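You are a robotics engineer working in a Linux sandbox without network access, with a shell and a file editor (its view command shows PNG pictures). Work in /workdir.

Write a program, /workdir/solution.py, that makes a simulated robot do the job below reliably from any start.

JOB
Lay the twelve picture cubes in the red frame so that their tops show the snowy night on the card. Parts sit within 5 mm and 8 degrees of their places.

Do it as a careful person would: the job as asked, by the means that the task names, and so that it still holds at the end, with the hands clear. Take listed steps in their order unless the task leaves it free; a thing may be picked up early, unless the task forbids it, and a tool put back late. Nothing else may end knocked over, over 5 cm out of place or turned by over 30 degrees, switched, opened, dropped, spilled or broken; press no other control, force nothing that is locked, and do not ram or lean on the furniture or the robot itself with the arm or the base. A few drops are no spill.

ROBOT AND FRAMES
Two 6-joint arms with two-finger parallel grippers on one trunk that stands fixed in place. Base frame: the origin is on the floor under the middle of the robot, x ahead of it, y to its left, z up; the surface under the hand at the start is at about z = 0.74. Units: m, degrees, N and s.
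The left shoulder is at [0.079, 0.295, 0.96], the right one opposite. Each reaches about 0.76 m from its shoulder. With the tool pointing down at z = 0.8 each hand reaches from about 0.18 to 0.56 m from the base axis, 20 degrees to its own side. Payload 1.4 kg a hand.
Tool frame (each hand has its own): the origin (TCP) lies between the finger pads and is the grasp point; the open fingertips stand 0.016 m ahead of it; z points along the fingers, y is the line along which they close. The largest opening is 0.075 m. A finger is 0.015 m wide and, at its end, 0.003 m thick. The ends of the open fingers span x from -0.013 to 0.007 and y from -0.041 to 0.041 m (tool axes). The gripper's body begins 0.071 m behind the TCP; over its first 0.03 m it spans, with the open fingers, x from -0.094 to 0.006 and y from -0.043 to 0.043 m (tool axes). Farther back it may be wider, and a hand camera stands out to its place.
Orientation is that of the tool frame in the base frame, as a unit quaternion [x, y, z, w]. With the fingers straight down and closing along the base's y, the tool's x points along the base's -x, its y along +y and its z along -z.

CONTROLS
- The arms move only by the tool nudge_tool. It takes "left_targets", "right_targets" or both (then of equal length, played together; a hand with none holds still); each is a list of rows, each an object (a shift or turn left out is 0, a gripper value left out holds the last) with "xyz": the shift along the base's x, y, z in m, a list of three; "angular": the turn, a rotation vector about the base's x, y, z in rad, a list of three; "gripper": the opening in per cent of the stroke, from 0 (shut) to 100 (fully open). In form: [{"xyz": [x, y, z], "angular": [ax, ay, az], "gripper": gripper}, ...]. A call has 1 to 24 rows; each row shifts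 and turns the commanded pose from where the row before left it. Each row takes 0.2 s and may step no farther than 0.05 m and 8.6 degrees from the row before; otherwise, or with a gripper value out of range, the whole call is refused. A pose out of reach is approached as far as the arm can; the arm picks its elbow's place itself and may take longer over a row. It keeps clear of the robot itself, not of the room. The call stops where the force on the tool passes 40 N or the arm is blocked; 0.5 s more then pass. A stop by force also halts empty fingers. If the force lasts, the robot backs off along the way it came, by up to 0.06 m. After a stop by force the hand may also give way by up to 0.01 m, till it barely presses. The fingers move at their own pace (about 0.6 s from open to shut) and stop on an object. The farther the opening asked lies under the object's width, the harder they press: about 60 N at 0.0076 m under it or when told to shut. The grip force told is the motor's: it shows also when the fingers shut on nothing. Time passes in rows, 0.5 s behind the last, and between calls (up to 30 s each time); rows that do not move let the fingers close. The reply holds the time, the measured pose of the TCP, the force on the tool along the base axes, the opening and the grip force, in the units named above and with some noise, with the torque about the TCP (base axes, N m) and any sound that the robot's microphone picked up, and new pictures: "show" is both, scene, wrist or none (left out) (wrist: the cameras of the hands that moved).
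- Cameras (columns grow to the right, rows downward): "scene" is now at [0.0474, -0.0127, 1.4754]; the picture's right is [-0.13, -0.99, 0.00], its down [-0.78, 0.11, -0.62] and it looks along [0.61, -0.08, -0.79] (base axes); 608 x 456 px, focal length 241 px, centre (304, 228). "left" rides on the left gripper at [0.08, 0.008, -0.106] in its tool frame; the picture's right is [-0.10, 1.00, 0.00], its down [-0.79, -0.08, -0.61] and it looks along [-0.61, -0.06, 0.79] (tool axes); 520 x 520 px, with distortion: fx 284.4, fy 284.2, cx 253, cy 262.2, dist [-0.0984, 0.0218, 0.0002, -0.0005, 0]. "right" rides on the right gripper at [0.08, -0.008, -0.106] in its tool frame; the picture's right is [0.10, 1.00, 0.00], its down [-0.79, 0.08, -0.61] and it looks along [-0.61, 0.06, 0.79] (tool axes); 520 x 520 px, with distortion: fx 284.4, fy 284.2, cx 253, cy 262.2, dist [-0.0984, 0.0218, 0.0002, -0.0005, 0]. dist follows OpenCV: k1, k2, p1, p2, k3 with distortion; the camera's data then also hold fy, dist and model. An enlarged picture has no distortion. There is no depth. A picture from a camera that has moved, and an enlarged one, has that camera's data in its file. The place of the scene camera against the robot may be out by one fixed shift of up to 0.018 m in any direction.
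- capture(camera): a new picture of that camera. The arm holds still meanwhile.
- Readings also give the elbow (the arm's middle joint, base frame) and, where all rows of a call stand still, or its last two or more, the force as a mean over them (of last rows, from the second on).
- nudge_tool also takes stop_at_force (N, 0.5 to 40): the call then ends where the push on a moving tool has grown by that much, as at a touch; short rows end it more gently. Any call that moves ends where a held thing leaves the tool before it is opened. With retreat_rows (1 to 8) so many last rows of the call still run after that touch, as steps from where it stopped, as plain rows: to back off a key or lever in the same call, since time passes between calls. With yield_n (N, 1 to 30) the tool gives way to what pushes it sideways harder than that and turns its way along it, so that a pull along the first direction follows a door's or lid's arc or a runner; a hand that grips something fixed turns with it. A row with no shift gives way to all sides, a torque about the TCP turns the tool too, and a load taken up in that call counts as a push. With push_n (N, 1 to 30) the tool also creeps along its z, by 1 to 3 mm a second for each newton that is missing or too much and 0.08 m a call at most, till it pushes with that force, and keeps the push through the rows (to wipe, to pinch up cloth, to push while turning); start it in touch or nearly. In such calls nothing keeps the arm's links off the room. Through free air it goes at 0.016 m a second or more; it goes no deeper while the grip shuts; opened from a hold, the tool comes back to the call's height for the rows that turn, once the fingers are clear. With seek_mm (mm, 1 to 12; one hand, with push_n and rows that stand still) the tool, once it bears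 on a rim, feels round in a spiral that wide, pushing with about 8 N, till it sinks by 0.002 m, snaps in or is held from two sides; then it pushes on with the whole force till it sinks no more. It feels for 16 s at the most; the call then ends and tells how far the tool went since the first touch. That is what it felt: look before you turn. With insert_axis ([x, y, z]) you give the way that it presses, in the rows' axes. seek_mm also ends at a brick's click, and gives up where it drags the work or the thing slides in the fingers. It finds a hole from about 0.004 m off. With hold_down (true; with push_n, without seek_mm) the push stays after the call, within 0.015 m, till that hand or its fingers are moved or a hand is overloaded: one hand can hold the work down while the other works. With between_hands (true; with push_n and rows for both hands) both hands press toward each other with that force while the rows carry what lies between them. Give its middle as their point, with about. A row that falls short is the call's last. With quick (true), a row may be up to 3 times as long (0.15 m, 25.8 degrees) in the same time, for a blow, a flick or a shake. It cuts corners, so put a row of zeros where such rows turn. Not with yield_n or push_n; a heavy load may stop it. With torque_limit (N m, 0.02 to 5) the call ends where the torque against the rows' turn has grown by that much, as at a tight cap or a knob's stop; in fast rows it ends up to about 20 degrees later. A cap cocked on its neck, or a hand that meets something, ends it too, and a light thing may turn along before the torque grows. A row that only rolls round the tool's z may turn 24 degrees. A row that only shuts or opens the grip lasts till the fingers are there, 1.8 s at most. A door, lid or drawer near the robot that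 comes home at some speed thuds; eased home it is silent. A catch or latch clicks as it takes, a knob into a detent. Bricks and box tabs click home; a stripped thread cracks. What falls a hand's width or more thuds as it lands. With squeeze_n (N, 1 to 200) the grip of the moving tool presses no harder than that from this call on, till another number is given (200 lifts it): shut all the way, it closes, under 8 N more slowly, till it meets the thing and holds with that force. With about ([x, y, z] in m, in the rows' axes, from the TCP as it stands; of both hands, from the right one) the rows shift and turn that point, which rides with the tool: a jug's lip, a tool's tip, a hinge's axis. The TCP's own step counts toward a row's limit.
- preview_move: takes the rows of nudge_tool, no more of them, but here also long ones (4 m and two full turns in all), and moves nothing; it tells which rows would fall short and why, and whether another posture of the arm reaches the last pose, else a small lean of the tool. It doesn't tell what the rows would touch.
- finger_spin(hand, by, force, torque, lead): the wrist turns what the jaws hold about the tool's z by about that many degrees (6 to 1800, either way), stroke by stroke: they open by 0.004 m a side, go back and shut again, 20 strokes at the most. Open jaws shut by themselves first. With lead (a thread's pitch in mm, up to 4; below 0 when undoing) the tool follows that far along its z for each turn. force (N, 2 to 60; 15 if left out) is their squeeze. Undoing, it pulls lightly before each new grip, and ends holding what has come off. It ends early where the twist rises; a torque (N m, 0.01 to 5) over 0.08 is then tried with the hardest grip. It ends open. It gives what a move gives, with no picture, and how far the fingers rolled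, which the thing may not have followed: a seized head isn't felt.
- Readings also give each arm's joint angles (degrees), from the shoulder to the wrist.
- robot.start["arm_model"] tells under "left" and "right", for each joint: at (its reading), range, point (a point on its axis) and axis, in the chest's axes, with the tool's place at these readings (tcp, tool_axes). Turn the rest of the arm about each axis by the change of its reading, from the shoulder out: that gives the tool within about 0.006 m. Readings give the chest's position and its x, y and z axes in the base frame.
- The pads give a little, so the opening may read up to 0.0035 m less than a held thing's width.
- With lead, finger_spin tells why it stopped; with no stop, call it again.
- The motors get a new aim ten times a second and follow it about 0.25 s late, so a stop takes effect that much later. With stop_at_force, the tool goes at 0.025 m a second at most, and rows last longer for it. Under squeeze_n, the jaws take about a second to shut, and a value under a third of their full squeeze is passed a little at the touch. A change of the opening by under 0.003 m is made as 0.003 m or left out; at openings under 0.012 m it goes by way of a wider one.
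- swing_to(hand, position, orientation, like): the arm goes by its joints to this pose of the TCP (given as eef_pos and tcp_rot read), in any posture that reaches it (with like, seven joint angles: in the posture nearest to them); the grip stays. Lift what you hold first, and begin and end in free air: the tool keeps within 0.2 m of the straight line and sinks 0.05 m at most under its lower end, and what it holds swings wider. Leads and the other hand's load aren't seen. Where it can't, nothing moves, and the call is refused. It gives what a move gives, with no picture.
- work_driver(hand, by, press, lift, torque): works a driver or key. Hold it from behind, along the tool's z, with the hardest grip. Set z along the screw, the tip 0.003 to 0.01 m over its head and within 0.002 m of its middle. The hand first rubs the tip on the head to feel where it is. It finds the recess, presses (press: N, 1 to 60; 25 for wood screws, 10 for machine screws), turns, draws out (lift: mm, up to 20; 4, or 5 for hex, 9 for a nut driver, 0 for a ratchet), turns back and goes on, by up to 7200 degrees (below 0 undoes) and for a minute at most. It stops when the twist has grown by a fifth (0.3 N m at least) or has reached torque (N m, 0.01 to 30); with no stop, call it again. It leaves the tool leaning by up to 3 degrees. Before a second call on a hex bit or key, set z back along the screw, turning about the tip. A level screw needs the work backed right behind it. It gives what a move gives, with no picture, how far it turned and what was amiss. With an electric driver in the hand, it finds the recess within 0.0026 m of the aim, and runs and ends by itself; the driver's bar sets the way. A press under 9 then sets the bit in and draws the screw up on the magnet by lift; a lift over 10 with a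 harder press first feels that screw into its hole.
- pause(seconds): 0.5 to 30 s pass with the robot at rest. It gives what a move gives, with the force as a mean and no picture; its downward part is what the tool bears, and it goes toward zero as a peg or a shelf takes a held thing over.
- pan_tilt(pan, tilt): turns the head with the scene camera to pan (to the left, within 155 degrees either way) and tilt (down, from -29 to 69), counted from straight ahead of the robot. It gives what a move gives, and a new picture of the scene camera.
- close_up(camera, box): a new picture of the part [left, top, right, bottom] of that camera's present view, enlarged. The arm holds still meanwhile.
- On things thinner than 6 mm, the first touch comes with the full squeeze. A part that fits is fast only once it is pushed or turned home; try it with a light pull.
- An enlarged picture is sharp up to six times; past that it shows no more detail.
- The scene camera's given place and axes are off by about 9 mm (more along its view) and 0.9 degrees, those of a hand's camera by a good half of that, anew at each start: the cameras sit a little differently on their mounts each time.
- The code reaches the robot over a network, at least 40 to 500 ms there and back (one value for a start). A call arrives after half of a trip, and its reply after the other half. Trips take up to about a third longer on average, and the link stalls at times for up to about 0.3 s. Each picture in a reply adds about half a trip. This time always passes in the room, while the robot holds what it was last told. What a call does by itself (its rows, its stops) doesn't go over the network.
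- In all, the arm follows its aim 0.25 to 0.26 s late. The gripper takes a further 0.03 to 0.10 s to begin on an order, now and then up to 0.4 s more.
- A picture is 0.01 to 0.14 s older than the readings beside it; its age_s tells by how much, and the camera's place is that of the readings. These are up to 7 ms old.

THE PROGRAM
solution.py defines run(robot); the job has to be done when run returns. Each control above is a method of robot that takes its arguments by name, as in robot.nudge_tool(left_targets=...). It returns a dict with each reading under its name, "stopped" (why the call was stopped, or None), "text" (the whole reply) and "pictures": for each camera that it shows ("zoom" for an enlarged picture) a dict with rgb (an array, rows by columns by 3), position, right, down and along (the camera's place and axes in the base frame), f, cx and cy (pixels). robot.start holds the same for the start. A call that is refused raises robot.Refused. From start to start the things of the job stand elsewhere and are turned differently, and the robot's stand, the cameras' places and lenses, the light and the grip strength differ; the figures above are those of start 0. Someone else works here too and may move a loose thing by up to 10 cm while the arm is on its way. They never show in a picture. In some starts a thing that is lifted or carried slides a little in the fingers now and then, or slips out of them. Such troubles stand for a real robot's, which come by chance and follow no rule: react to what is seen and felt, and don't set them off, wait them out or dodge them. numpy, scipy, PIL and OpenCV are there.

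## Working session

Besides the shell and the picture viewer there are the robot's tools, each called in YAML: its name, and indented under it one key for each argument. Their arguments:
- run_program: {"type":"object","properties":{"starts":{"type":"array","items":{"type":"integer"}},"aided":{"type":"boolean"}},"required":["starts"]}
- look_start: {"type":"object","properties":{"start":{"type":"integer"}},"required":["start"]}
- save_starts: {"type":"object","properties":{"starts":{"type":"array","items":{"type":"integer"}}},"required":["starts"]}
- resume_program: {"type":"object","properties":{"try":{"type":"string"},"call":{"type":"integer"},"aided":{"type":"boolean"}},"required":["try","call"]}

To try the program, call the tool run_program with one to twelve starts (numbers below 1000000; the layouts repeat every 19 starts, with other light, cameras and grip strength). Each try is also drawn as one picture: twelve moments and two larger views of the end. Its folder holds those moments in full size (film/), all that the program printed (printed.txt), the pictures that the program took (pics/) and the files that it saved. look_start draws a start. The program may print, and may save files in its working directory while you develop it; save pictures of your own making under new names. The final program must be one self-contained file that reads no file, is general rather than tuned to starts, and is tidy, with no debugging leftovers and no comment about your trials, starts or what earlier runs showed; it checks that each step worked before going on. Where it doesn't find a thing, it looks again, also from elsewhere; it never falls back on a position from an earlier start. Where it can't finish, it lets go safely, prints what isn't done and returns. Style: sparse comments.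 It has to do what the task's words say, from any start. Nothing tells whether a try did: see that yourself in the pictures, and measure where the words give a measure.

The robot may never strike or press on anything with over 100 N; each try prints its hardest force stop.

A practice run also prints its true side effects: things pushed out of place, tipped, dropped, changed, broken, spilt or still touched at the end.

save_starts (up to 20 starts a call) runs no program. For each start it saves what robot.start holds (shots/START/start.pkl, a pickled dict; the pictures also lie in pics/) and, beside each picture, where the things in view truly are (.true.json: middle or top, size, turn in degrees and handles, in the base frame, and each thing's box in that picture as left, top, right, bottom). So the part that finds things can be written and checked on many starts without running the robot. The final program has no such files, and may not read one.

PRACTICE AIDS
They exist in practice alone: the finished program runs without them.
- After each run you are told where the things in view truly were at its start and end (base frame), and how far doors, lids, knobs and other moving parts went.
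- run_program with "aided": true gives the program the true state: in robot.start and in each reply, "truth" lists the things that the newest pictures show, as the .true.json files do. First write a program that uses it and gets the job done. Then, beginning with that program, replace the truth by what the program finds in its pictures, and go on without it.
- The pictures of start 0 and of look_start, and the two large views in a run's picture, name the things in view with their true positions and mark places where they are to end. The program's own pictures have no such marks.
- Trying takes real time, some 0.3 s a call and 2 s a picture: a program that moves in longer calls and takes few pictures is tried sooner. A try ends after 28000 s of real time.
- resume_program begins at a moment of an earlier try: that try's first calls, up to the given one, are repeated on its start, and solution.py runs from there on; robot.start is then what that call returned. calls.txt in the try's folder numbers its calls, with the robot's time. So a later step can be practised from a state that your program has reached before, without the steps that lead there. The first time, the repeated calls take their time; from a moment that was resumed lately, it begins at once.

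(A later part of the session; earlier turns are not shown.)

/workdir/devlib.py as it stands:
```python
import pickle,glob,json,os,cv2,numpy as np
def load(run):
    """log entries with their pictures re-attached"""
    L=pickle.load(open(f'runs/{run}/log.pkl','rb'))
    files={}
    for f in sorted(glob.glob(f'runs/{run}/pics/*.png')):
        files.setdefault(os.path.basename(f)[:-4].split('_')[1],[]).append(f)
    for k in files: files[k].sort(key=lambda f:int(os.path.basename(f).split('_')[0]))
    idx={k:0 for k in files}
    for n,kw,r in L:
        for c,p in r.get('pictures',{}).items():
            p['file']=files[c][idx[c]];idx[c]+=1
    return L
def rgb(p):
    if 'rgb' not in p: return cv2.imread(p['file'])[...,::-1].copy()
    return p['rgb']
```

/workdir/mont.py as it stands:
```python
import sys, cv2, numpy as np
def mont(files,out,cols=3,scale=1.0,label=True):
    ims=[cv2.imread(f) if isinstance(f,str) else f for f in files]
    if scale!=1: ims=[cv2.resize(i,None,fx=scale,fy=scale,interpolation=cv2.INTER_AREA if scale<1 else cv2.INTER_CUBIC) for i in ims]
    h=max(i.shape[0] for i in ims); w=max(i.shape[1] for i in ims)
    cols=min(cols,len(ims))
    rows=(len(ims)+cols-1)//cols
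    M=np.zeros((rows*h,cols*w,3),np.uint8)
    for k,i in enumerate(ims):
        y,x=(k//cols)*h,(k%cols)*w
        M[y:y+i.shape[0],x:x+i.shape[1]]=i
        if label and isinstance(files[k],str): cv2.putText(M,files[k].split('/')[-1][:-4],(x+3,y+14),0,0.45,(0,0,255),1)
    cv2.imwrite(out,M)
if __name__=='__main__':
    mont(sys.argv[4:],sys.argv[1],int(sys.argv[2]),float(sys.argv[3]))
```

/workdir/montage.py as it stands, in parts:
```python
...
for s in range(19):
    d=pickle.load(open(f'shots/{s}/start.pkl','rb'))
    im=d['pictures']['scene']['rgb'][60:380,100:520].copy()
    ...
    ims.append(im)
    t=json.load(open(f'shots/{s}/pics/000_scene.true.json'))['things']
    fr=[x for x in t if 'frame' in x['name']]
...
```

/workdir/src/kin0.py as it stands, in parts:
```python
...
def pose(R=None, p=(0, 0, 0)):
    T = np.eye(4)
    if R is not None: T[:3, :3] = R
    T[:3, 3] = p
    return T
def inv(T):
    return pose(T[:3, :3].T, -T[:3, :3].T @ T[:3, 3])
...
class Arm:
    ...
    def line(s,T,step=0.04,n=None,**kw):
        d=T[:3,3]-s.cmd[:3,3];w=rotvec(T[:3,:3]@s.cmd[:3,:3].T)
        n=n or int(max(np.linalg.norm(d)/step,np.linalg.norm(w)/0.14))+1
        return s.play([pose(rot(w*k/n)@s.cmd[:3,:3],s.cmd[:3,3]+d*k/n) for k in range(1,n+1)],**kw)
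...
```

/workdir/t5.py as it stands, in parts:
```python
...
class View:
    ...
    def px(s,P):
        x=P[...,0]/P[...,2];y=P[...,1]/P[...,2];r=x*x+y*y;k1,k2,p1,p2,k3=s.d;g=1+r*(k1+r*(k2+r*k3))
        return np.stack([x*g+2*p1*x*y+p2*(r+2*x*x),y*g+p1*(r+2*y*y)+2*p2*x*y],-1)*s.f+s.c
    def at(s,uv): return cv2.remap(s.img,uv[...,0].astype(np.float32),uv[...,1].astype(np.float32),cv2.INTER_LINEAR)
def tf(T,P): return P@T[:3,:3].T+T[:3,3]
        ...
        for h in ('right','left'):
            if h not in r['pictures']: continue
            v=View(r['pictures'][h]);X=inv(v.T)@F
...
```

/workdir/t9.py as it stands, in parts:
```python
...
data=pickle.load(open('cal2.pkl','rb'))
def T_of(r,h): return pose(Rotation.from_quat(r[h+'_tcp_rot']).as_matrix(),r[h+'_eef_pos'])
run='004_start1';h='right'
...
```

run_program:
  starts: [2,5,28,10,13,17]
  aided: true

```text
start 2: the program ran to its end; ended at 77 s after 60 calls; force stops 0; side effects: none; picture: runs/005_start2/film.png
truly, at the start (base frame, m): red cube frame middle [0.473, -0.14, 0.752], turned -90.0 degrees; picture cube middle [0.418, 0.019, 0.76], turned 96.0 degrees; picture cube middle [0.3, -0.365, 0.76], turned -122.0 degrees; picture cube middle [0.595, -0.071, 0.76], turned -38.0 degrees; picture cube middle [0.455, 0.214, 0.76], turned -139.0 degrees; picture cube middle [0.501, -0.449, 0.76], turned 169.0 degrees; picture cube middle [0.541, 0.084, 0.76], turned 2.0 degrees; picture cube middle [0.577, -0.441, 0.76], turned -100.0 degrees; picture cube middle [0.428, -0.298, 0.76], turned -125.0 degrees; picture cube middle [0.458, 0.143, 0.76], turned -124.0 degrees; picture cube middle [0.488, 0.02, 0.76], turned 176.0 degrees; picture cube middle [0.312, -0.219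, 0.76], turned 76.0 degrees; picture cube middle [0.426, -0.526, 0.76], turned 80.0 degrees
truly, at the end (base frame, m): red cube frame middle [0.473, -0.14, 0.752], turned -90.0 degrees; picture cube middle [0.418, 0.019, 0.76], turned 96.0 degrees; picture cube middle [0.3, -0.365, 0.76], turned -122.0 degrees; picture cube middle [0.595, -0.071, 0.76], turned -38.0 degrees; picture cube middle [0.455, 0.214, 0.76], turned -139.0 degrees; picture cube middle [0.501, -0.449, 0.76], turned 169.0 degrees; picture cube middle [0.541, 0.084, 0.76], turned 2.0 degrees; picture cube middle [0.577, -0.441, 0.76], turned -100.0 degrees; picture cube middle [0.428, -0.298, 0.76], turned -125.0 degrees; picture cube middle [0.458, 0.143, 0.76], turned -124.0 degrees; picture cube middle [0.488, 0.02, 0.76], turned 176.0 degrees; picture cube middle [0.312, -0.219, 0.76], turned 76.0 degrees; picture cube middle [0.426, -0.526, 0.76], turned 80.0 degrees
0.5974586298401976
0.6027354456678459

start 5: the program ran to its end; ended at 45 s after 39 calls; force stops 0; side effects: none; picture: runs/005_start5/film.png
truly, at the start (base frame, m): red cube frame middle [0.352, 0.107, 0.752], turned -87.0 degrees; picture cube middle [0.463, 0.428, 0.76], turned 87.0 degrees; picture cube middle [0.357, -0.351, 0.76], turned -116.0 degrees; picture cube middle [0.43, 0.337, 0.76], turned -8.0 degrees; picture cube middle [0.564, 0.074, 0.76], turned -159.0 degrees; picture cube middle [0.556, -0.154, 0.76], turned 38.0 degrees; picture cube middle [0.522, 0.235, 0.76], turned -126.0 degrees; picture cube middle [0.476, -0.392, 0.76], turned -171.0 degrees; picture cube middle [0.426, -0.122, 0.76], turned -65.0 degrees; picture cube middle [0.505, 0.157, 0.76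], turned -84.0 degrees; picture cube middle [0.476, -0.224, 0.76], turned 165.0 degrees; picture cube middle [0.64, -0.292, 0.76], turned -2.0 degrees
truly, at the end (base frame, m): red cube frame middle [0.352, 0.107, 0.752], turned -87.0 degrees; picture cube middle [0.463, 0.428, 0.76], turned 87.0 degrees; picture cube middle [0.443, -0.304, 0.76], turned -112.0 degrees; picture cube middle [0.43, 0.337, 0.76], turned -8.0 degrees; picture cube middle [0.564, 0.074, 0.76], turned -159.0 degrees; picture cube middle [0.556, -0.154, 0.76], turned 38.0 degrees; picture cube middle [0.522, 0.235, 0.76], turned -126.0 degrees; picture cube middle [0.476, -0.392, 0.76], turned -171.0 degrees; picture cube middle [0.426, -0.122, 0.76], turned -65.0 degrees; picture cube middle [0.505, 0.157, 0.76], turned -84.0 degrees; picture cube middle [0.572, 0.429, 0.76], turned 18.0 degrees; picture cube middle [0.476, -0.224, 0.76], turned 165.0 degrees; picture cube middle [0.64, -0.292, 0.76], turned -2.0 degrees

start 28: the program ran to its end; ended at 51 s after 39 calls; force stops 0; side effects: none; picture: runs/005_start28/film.png
truly, at the start (base frame, m): red cube frame middle [0.405, -0.026, 0.752], turned 172.0 degrees; picture cube middle [0.64, -0.043, 0.76], turned -32.0 degrees; picture cube middle [0.555, -0.356, 0.76], turned -117.0 degrees; picture cube middle [0.616, 0.354, 0.76], turned 157.0 degrees; picture cube middle [0.511, 0.383, 0.76], turned 31.0 degrees; picture cube middle [0.309, -0.154, 0.76], turned 169.0 degrees; picture cube middle [0.354, 0.402, 0.76], turned -13.0 degrees; picture cube middle [0.57, -0.231, 0.76], turned -119.0 degrees; picture cube middle [0.481, -0.213, 0.76], turned -58.0 degrees; picture cube middle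 [0.492, 0.165, 0.76], turned -115.0 degrees; picture cube middle [0.272, 0.187, 0.76], turned 169.0 degrees; picture cube middle [0.611, 0.128, 0.76], turned 175.0 degrees; picture cube middle [0.619, 0.054, 0.76], turned 49.0 degrees
truly, at the end (base frame, m): red cube frame middle [0.405, -0.026, 0.752], turned 172.0 degrees; picture cube middle [0.64, -0.043, 0.76], turned -32.0 degrees; picture cube middle [0.555, -0.356, 0.76], turned -117.0 degrees; picture cube middle [0.616, 0.354, 0.76], turned 157.0 degrees; picture cube middle [0.511, 0.383, 0.76], turned 31.0 degrees; picture cube middle [0.309, -0.154, 0.76], turned 169.0 degrees; picture cube middle [0.354, 0.402, 0.76], turned -13.0 degrees; picture cube middle [0.57, -0.231, 0.76], turned -119.0 degrees; picture cube middle [0.481, -0.213, 0.76], turned -58.0 degrees; picture cube middle [0.492, 0.165, 0.76], turned -115.0 degrees; picture cube middle [0.272, 0.187, 0.76], turned 169.0 degrees; picture cube middle [0.611, 0.128, 0.76], turned 175.0 degrees; picture cube middle [0.619, 0.054, 0.76], turned 49.0 degrees

start 10: the program ran to its end; ended at 89 s after 59 calls; force stops 0; side effects: none; picture: runs/005_start10/film.png
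truly, at the start (base frame, m): red cube frame middle [0.494, -0.129, 0.752], turned -102.0 degrees; picture cube middle [0.319, -0.148, 0.76], turned -94.0 degrees; picture cube middle [0.335, -0.405, 0.76], turned -98.0 degrees; picture cube middle [0.658, 0.295, 0.76], turned -57.0 degrees; picture cube middle [0.262, -0.083, 0.76], turned 13.0 degrees; picture cube middle [0.35, -0.27, 0.76], turned -121.0 degrees; picture cube middle [0.374, 0.356, 0.76], turned 139.0 degrees; picture cube middle [0.538, -0.308, 0.76], turned -4.0 degrees; picture cube middle [0.454, -0.372, 0.76], turned -72.0 degrees; picture cube middle [0.485, 0.167, 0.76], turned -101.0 degrees; picture cube middle [0.371, 0.25, 0.76], turned -157.0 degrees; picture cube middle [0.589, -0.414, 0.76], turned 82.0 degrees; picture cube middle [0.331, -0.491, 0.76], turned -63.0 degrees
truly, at the end (base frame, m): red cube frame middle [0.494, -0.129, 0.752], turned -102.0 degrees; picture cube middle [0.319, -0.148, 0.76], turned -94.0 degrees; picture cube middle [0.335, -0.405, 0.76], turned -98.0 degrees; picture cube middle [0.658, 0.295, 0.76], turned -57.0 degrees; picture cube middle [0.262, -0.083, 0.76], turned 13.0 degrees; picture cube middle [0.35, -0.27, 0.76], turned -121.0 degrees; picture cube middle [0.374, 0.356, 0.76], turned 139.0 degrees; picture cube middle [0.538, -0.308, 0.76], turned -4.0 degrees; picture cube middle [0.454, -0.372, 0.76], turned -72.0 degrees; picture cube middle [0.485, 0.167, 0.76], turned -101.0 degrees; picture cube middle [0.371, 0.25, 0.76], turned -157.0 degrees; picture cube middle [0.589, -0.414, 0.76], turned 82.0 degrees; picture cube middle [0.331, -0.491, 0.76], turned -63.0 degrees

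start 13: the program ran to its end; ended at 61 s after 55 calls; force stops 0; side effects: none; picture: runs/005_start13/film.png
truly, at the start (base frame, m): red cube frame middle [0.473, -0.09, 0.752], turned -90.0 degrees; picture cube middle [0.326, -0.174, 0.76], turned -18.0 degrees; picture cube middle [0.317, -0.356, 0.76], turned -88.0 degrees; picture cube middle [0.207, 0.135, 0.76], turned 38.0 degrees; picture cube middle [0.589, -0.068, 0.76], turned 166.0 degrees; picture cube middle [0.479, -0.457, 0.76], turned -161.0 degrees; picture cube middle [0.606, 0.155, 0.76], turned -43.0 degrees; picture cube middle [0.483, -0.239, 0.76], turned -165.0 degrees; picture cube middle [0.338, -0.285, 0.76], turned -120.0 degrees; picture cube middle [0.36, 0.136, 0.76], turned -130.0 degrees; picture cube middle [0.323, -0.067, 0.76], turned 73.0 degrees; picture cube middle [0.408, -0.418, 0.76], turned 141.0 degrees; picture cube middle [0.596, -0.176, 0.76], turned -87.0 degrees
truly, at the end (base frame, m): red cube frame middle [0.473, -0.09, 0.752], turned -90.0 degrees; picture cube middle [0.252, -0.197, 0.76], turned -13.0 degrees; picture cube middle [0.317, -0.356, 0.76], turned -88.0 degrees; picture cube middle [0.207, 0.135, 0.76], turned 38.0 degrees; picture cube middle [0.589, -0.068, 0.76], turned 166.0 degrees; picture cube middle [0.479, -0.457, 0.76], turned -161.0 degrees; picture cube middle [0.606, 0.155, 0.76], turned -43.0 degrees; picture cube middle [0.483, -0.239, 0.76], turned -165.0 degrees; picture cube middle [0.338, -0.285, 0.76], turned -120.0 degrees; picture cube middle [0.36, 0.136, 0.76], turned -130.0 degrees; picture cube middle [0.323, -0.067, 0.76], turned 73.0 degrees; picture cube middle [0.408, -0.418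, 0.76], turned 141.0 degrees; picture cube middle [0.596, -0.176, 0.76], turned -87.0 degrees

start 17: the program ran to its end; ended at 47 s after 43 calls; force stops 0; side effects: none; picture: runs/005_start17/film.png
truly, at the start (base frame, m): red cube frame middle [0.542, -0.118, 0.752], turned 94.0 degrees; picture cube middle [0.469, 0.1, 0.76], turned 120.0 degrees; picture cube middle [0.421, -0.407, 0.76], turned -76.0 degrees; picture cube middle [0.546, 0.076, 0.76], turned -150.0 degrees; picture cube middle [0.639, 0.157, 0.76], turned 111.0 degrees; picture cube middle [0.408, -0.145, 0.76], turned 86.0 degrees; picture cube middle [0.399, -0.062, 0.76], turned 95.0 degrees; picture cube middle [0.652, -0.443, 0.76], turned 80.0 degrees; picture cube middle [0.5, -0.29, 0.76], turned -58.0 degrees; picture cube middle [0.502, 0.198, 0.76], turned -63.0 degrees; picture cube middle [0.636, 0.338, 0.76], turned -86.0 degrees; picture cube middle [0.752, -0.28, 0.76], turned -122.0 degrees; picture cube middle [0.288, -0.18, 0.76], turned -40.0 degrees
truly, at the end (base frame, m): red cube frame middle [0.542, -0.118, 0.752], turned 94.0 degrees; picture cube middle [0.469, 0.1, 0.76], turned 120.0 degrees; picture cube middle [0.421, -0.407, 0.76], turned -76.0 degrees; picture cube middle [0.546, 0.076, 0.76], turned -150.0 degrees; picture cube middle [0.639, 0.157, 0.76], turned 111.0 degrees; picture cube middle [0.408, -0.145, 0.76], turned 86.0 degrees; picture cube middle [0.399, -0.062, 0.76], turned 95.0 degrees; picture cube middle [0.652, -0.443, 0.76], turned 80.0 degrees; picture cube middle [0.5, -0.29, 0.76], turned -58.0 degrees; picture cube middle [0.502, 0.198, 0.76], turned -63.0 degrees; picture cube middle [0.636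, 0.338, 0.76], turned -86.0 degrees; picture cube middle [0.752, -0.28, 0.76], turned -122.0 degrees; picture cube middle [0.288, -0.18, 0.76], turned -40.0 degrees
```

```bash
cd /workdir; ls runs; ls runs/005_start2/pics/*.png | xargs -n1 basename | tr '\n' ' '
```

```text
002_start1
003_start0
004_start0
004_start1
005_start10
005_start13
005_start17
005_start2
005_start28
005_start5
000_left.png 000_right.png 000_scene.png 001_left.png 002_right.png 003_scene.png 004_zoom.png 005_zoom.png 006_zoom.png 007_zoom.png 008_zoom.png 009_zoom.png 010_zoom.png 011_zoom.png 012_zoom.png 013_zoom.png 014_zoom.png 015_zoom.png 016_left.png 017_zoom.png 018_left.png 020_zoom.png 023_right.png 025_zoom.png 026_right.png 027_zoom.png 032_zoom.png 035_zoom.png 039_left.png 040_zoom.png 044_right.png 045_zoom.png 049_left.png 050_zoom.png 054_right.png 055_zoom.png 059_left.png 060_zoom.png 064_right.png 065_zoom.png 069_right.png 070_zoom.png 
```

```bash
cd /workdir; P=runs/005_start2/pics; python3 mont.py v/a.png 2 1.3 $P/032_zoom.png $P/035_zoom.png; python3 mont.py v/b.png 3 1 $P/017_zoom.png $P/020_zoom.png $P/025_zoom.png $P/040_zoom.png $P/045_zoom.png $P/050_zoom.png
```

```text
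(no output)
```

View /workdir/v/a.png

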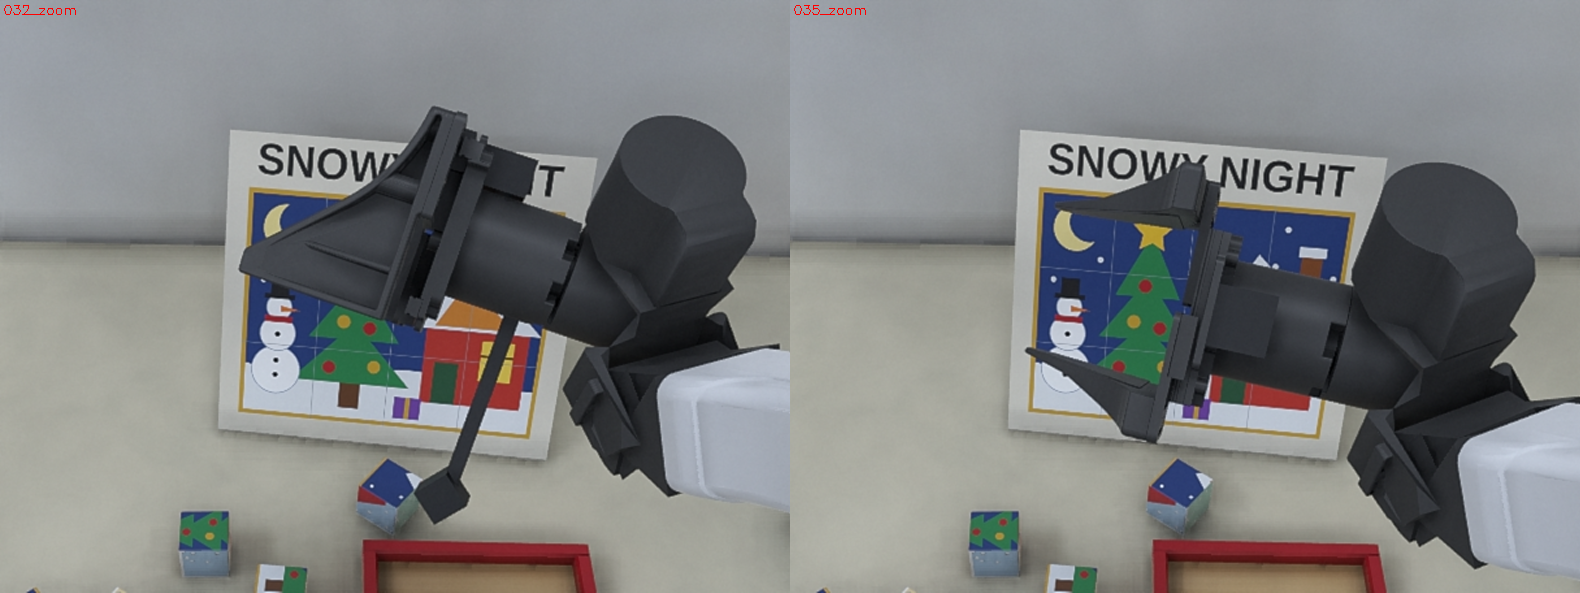

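View /workdir/v/b.png

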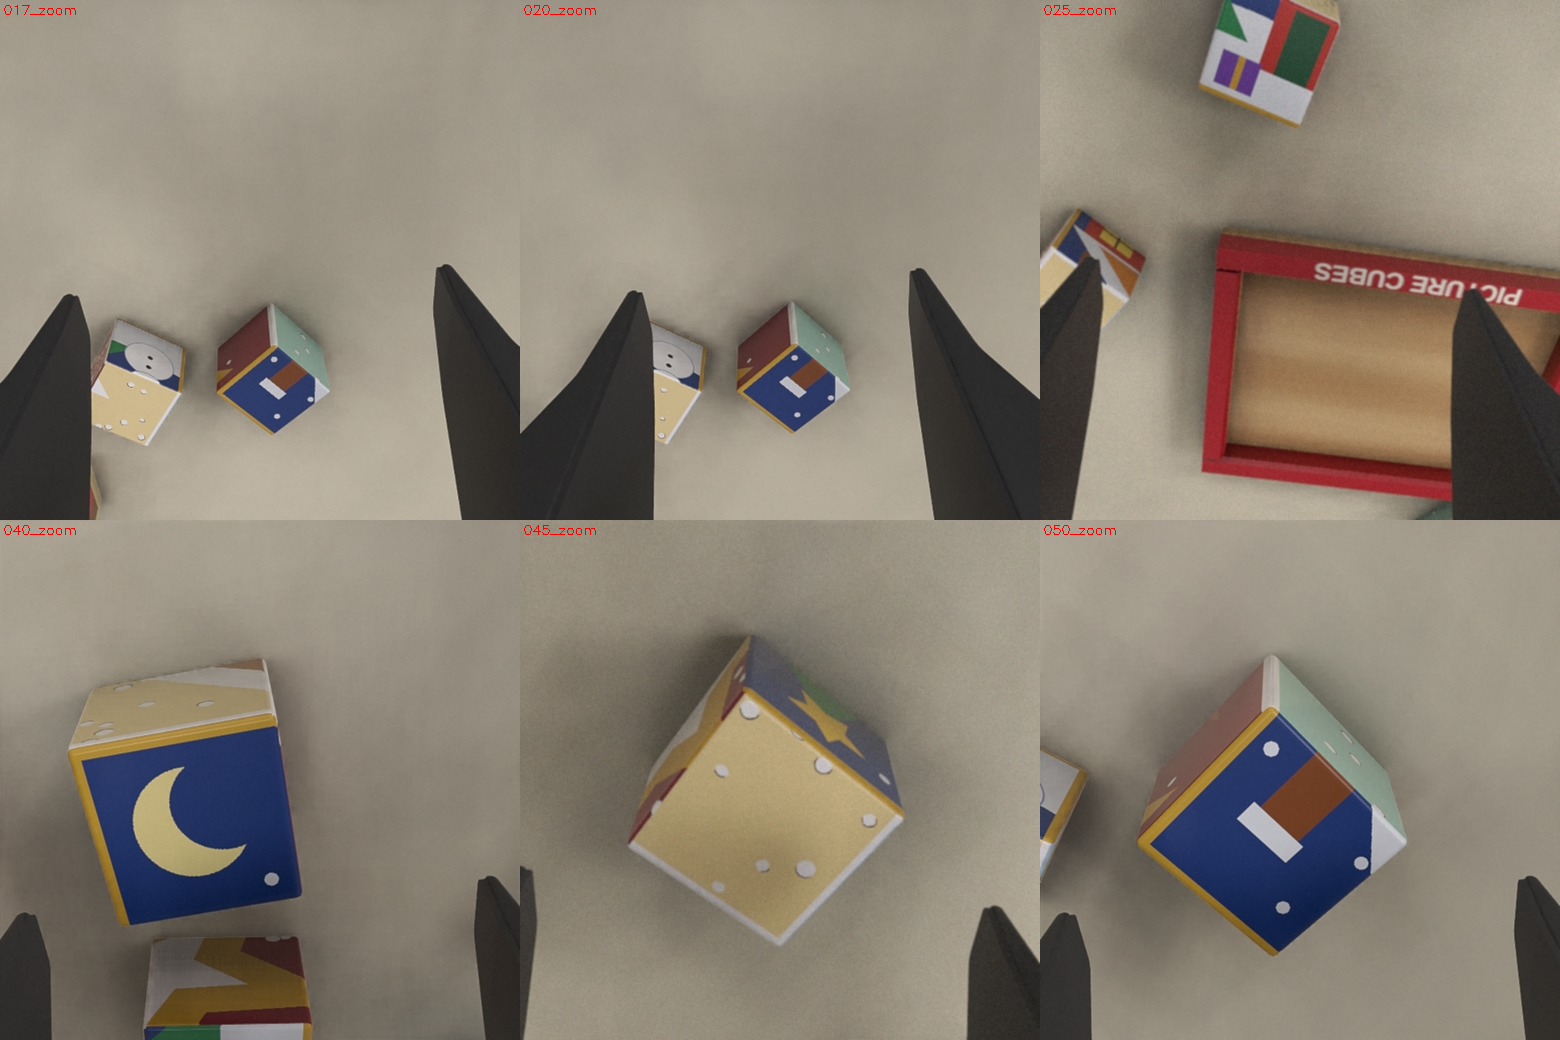

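```bash
cd /workdir; cat > t10.py <<'E'
from t5 import *
def T_of(r,h): return pose(Rotation.from_quat(r[h+'_tcp_rot']).as_matrix(),r[h+'_eef_pos'])
L=load('005_start2');out=[]
for n,kw,r in L:
    for c,p in r['pictures'].items():
        if p['file'][-12:-9] in('032','035') and c=='zoom':
            v=View(p);T=T_of(last,'right');X=inv(v.T)@T
            s=3;a,b=np.meshgrid(np.arange(-130,130,1/s),np.arange(-200,40,1/s))
            P=np.stack([a,0*a-(0),b],-1) if not out else np.stack([0*a-20,a,b],-1)
            im=v.at(v.px(tf(X,P/1000)));im=(255*(im/255)**.6).astype(np.uint8)[...,::-1].copy()
            for k in range(-120,130,20): cv2.line(im,((k+130)*s,0),((k+130)*s,999),(0,0,255) if k==0 else (0,255,255),1);cv2.putText(im,str(k),((k+130)*s,12),0,.4,(0,0,255))
            for k in range(-180,40,20): cv2.line(im,(0,(k+200)*s),(999,(k+200)*s),(0,0,255) if k==0 else (0,255,255),1);cv2.putText(im,str(k),(0,(k+200)*s),0,.4,(0,0,255))
            out.append(im);print(inv(X)[:3,3])
    if 'right_eef_pos' in r: last=r
cv2.imwrite('v/a.png',np.hstack(out))
E
python3 t10.py
```

```text
[-0.    0.55 -0.08]
[-0.56  0.   -0.07]
```

View /workdir/v/a.png

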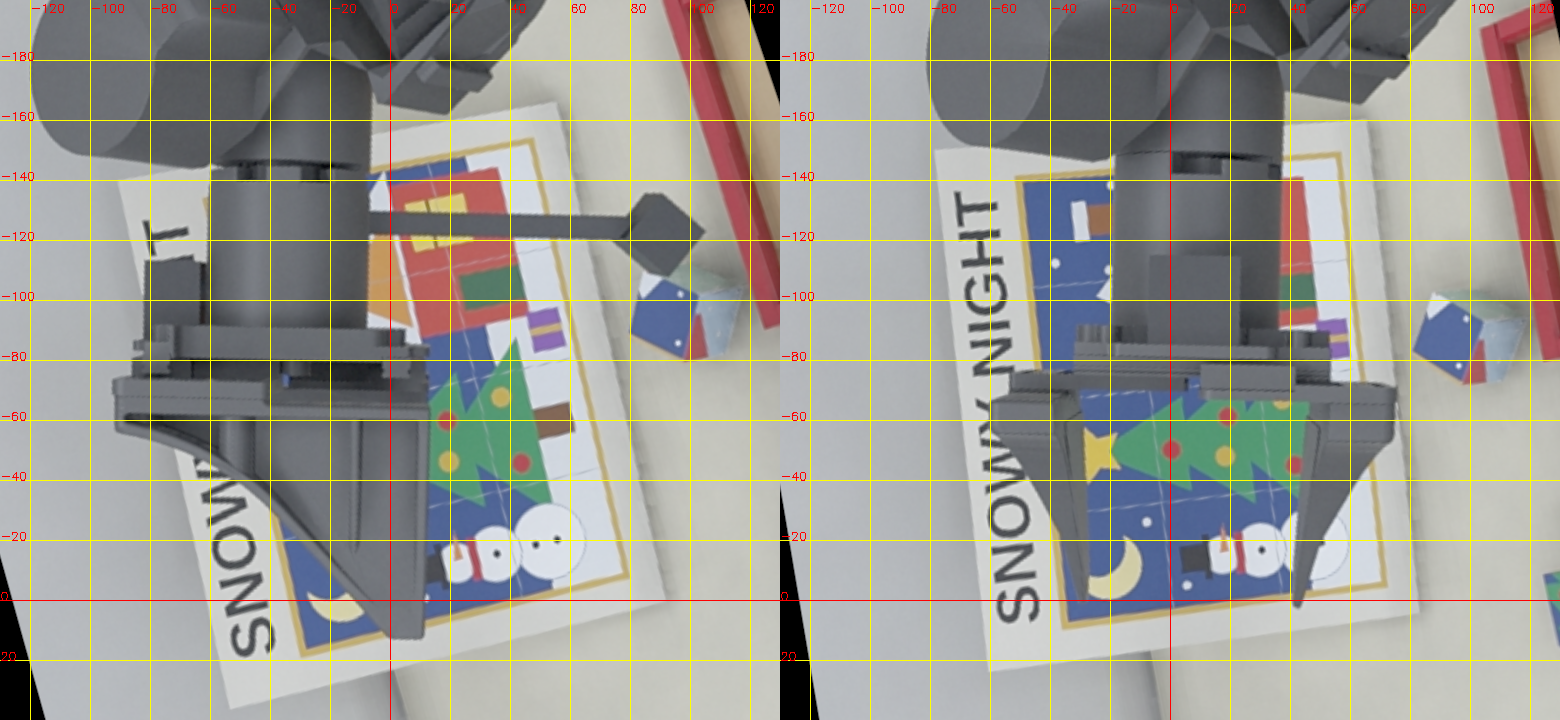

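```bash
cd /workdir; cat > t11.py <<'E'
from devlib import *
import sys
from mont import mont
def mosaic(run):
    L=load(run);Z=[r['pictures']['zoom'] for n,kw,r in L if n=='close_up' and kw['camera']=='scene']
    k=[i for i,(n,kw,r) in enumerate(L) if n=='pan_tilt'][0];Z=[]
    for n,kw,r in L[k+1:]:
        if n!='close_up': break
        Z.append(r['pictures']['zoom'])
    f=1200
    lo=np.min([[-p['cx']/p['f'],-p['cy']/p['f']] for p in Z],0)*f;hi=np.max([[(608-p['cx'])/p['f'],(456-p['cy'])/p['f']] for p in Z],0)*f
    W,H=(hi-lo).astype(int);M=np.zeros((H,W,3),np.uint8)
    for p in Z:
        s=f/p['f'];A=np.array([[s,0,-lo[0]-.5-(p['cx']-.5)*s],[0,s,-lo[1]-.5-(p['cy']-.5)*s]])
        cv2.warpAffine(rgb(p),A,(W,H),dst=M,flags=cv2.INTER_LINEAR,borderMode=cv2.BORDER_TRANSPARENT)
    return dict(Z[0],rgb=M,f=f,cx=-lo[0],cy=-lo[1]),L
if __name__=='__main__':
    ims=[mosaic(r)[0]['rgb'][...,::-1] for r in ('005_start17','005_start13')];print([i.shape for i in ims])
    mont(ims,'v/a.png',1,0.55)
E
python3 t11.py
```

```text
[(1348, 2402, 3), (1348, 2402, 3)]
```

View /workdir/v/a.png

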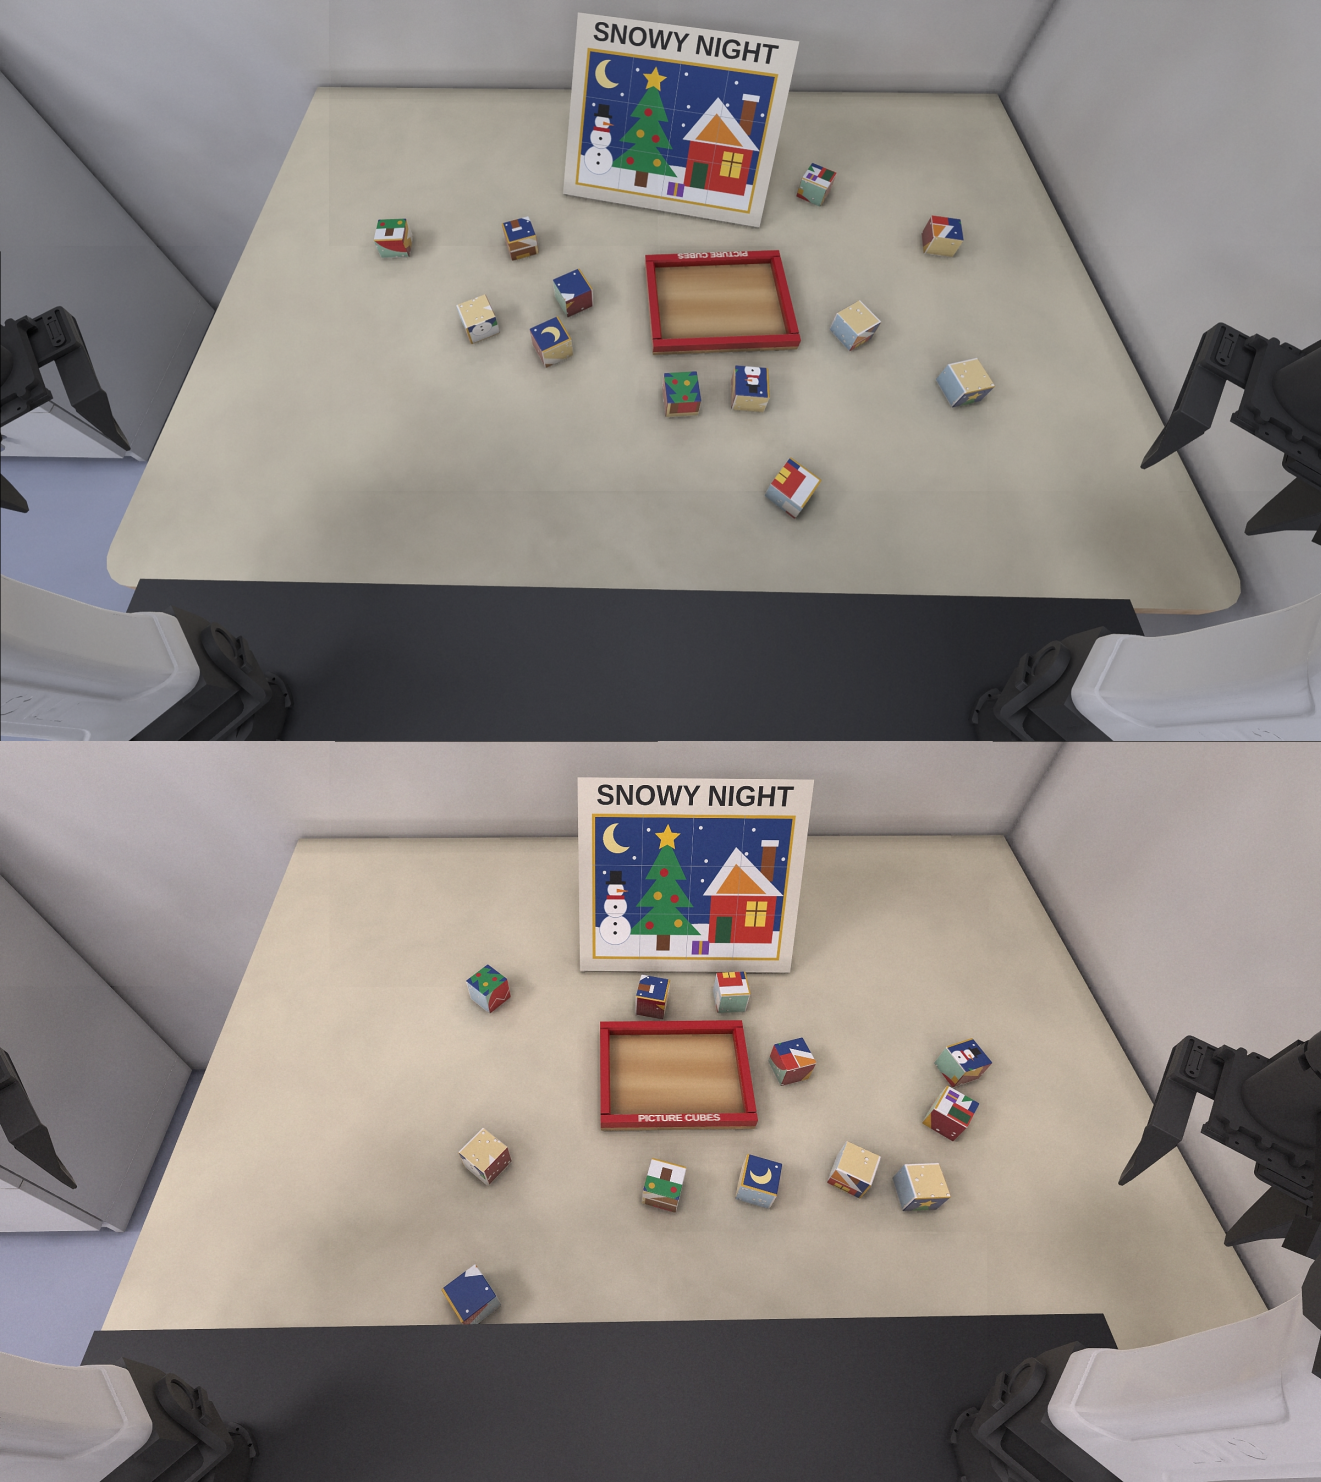

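```bash
cd /workdir; cat > t12.py <<'E'
from t5 import *
from mont import mont
ims=[]
for s in range(19):
    d=pickle.load(open(f'shots/{s}/start.pkl','rb'));v=View(d['pictures']['scene'])
    x,y=np.meshgrid(np.arange(1.15,0,-.005),np.arange(.9,-.9,-.005),indexing='ij')
    im=v.at(v.px(tf(inv(v.T),np.stack([x,y,0*x+.74],-1)))).astype(np.uint8)[...,::-1].copy()
    for yy in (-.7,-.6,.6,.7): cv2.line(im,(int((.9-yy)/.005),0),(int((.9-yy)/.005),400),(0,0,255),1)
    for xx in (.2,.9): cv2.line(im,(0,int((1.15-xx)/.005)),(400,int((1.15-xx)/.005)),(255,0,0),1)
    cv2.putText(im,str(s),(5,25),0,0.8,(0,0,255),2);ims.append(im)
    t=json.load(open(f'shots/{s}/pics/000_scene.true.json'))['things']
    far=[]
    for c in t:
        if 'cube'==c['name'][-4:]:
            p=c['centre'];r,a=min((math.hypot(p[0]-.06,p[1]-sy*.3),math.degrees(math.atan2(p[1]-sy*.3,p[0]-.06))) for sy in (1,-1))
            if r>.6: far.append((round(r,3),round((c['yaw']-a+45)%90-45),c['tilt']))
    print(s,far,end='; ')
mont(ims,'v/a.png',4,1)
E
python3 t12.py
```

```text
0 [(0.663, -26, 0)]; 1 [(0.651, 12, 0), (0.609, 11, 90)]; 2 []; 3 [(0.617, -28, 0)]; 4 [(0.608, 30, 0)]; 5 []; 6 [(0.627, -28, 0)]; 7 [(0.604, 0, 0)]; 8 []; 9 [(0.635, 34, 0), (0.611, -16, 0)]; 10 []; 11 [(0.601, -11, 0), (0.612, 42, 0)]; 12 [(0.645, 42, 0)]; 13 []; 14 []; 15 []; 16 []; 17 [(0.609, 4, 0), (0.692, -34, 0)]; 18 []; 
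```

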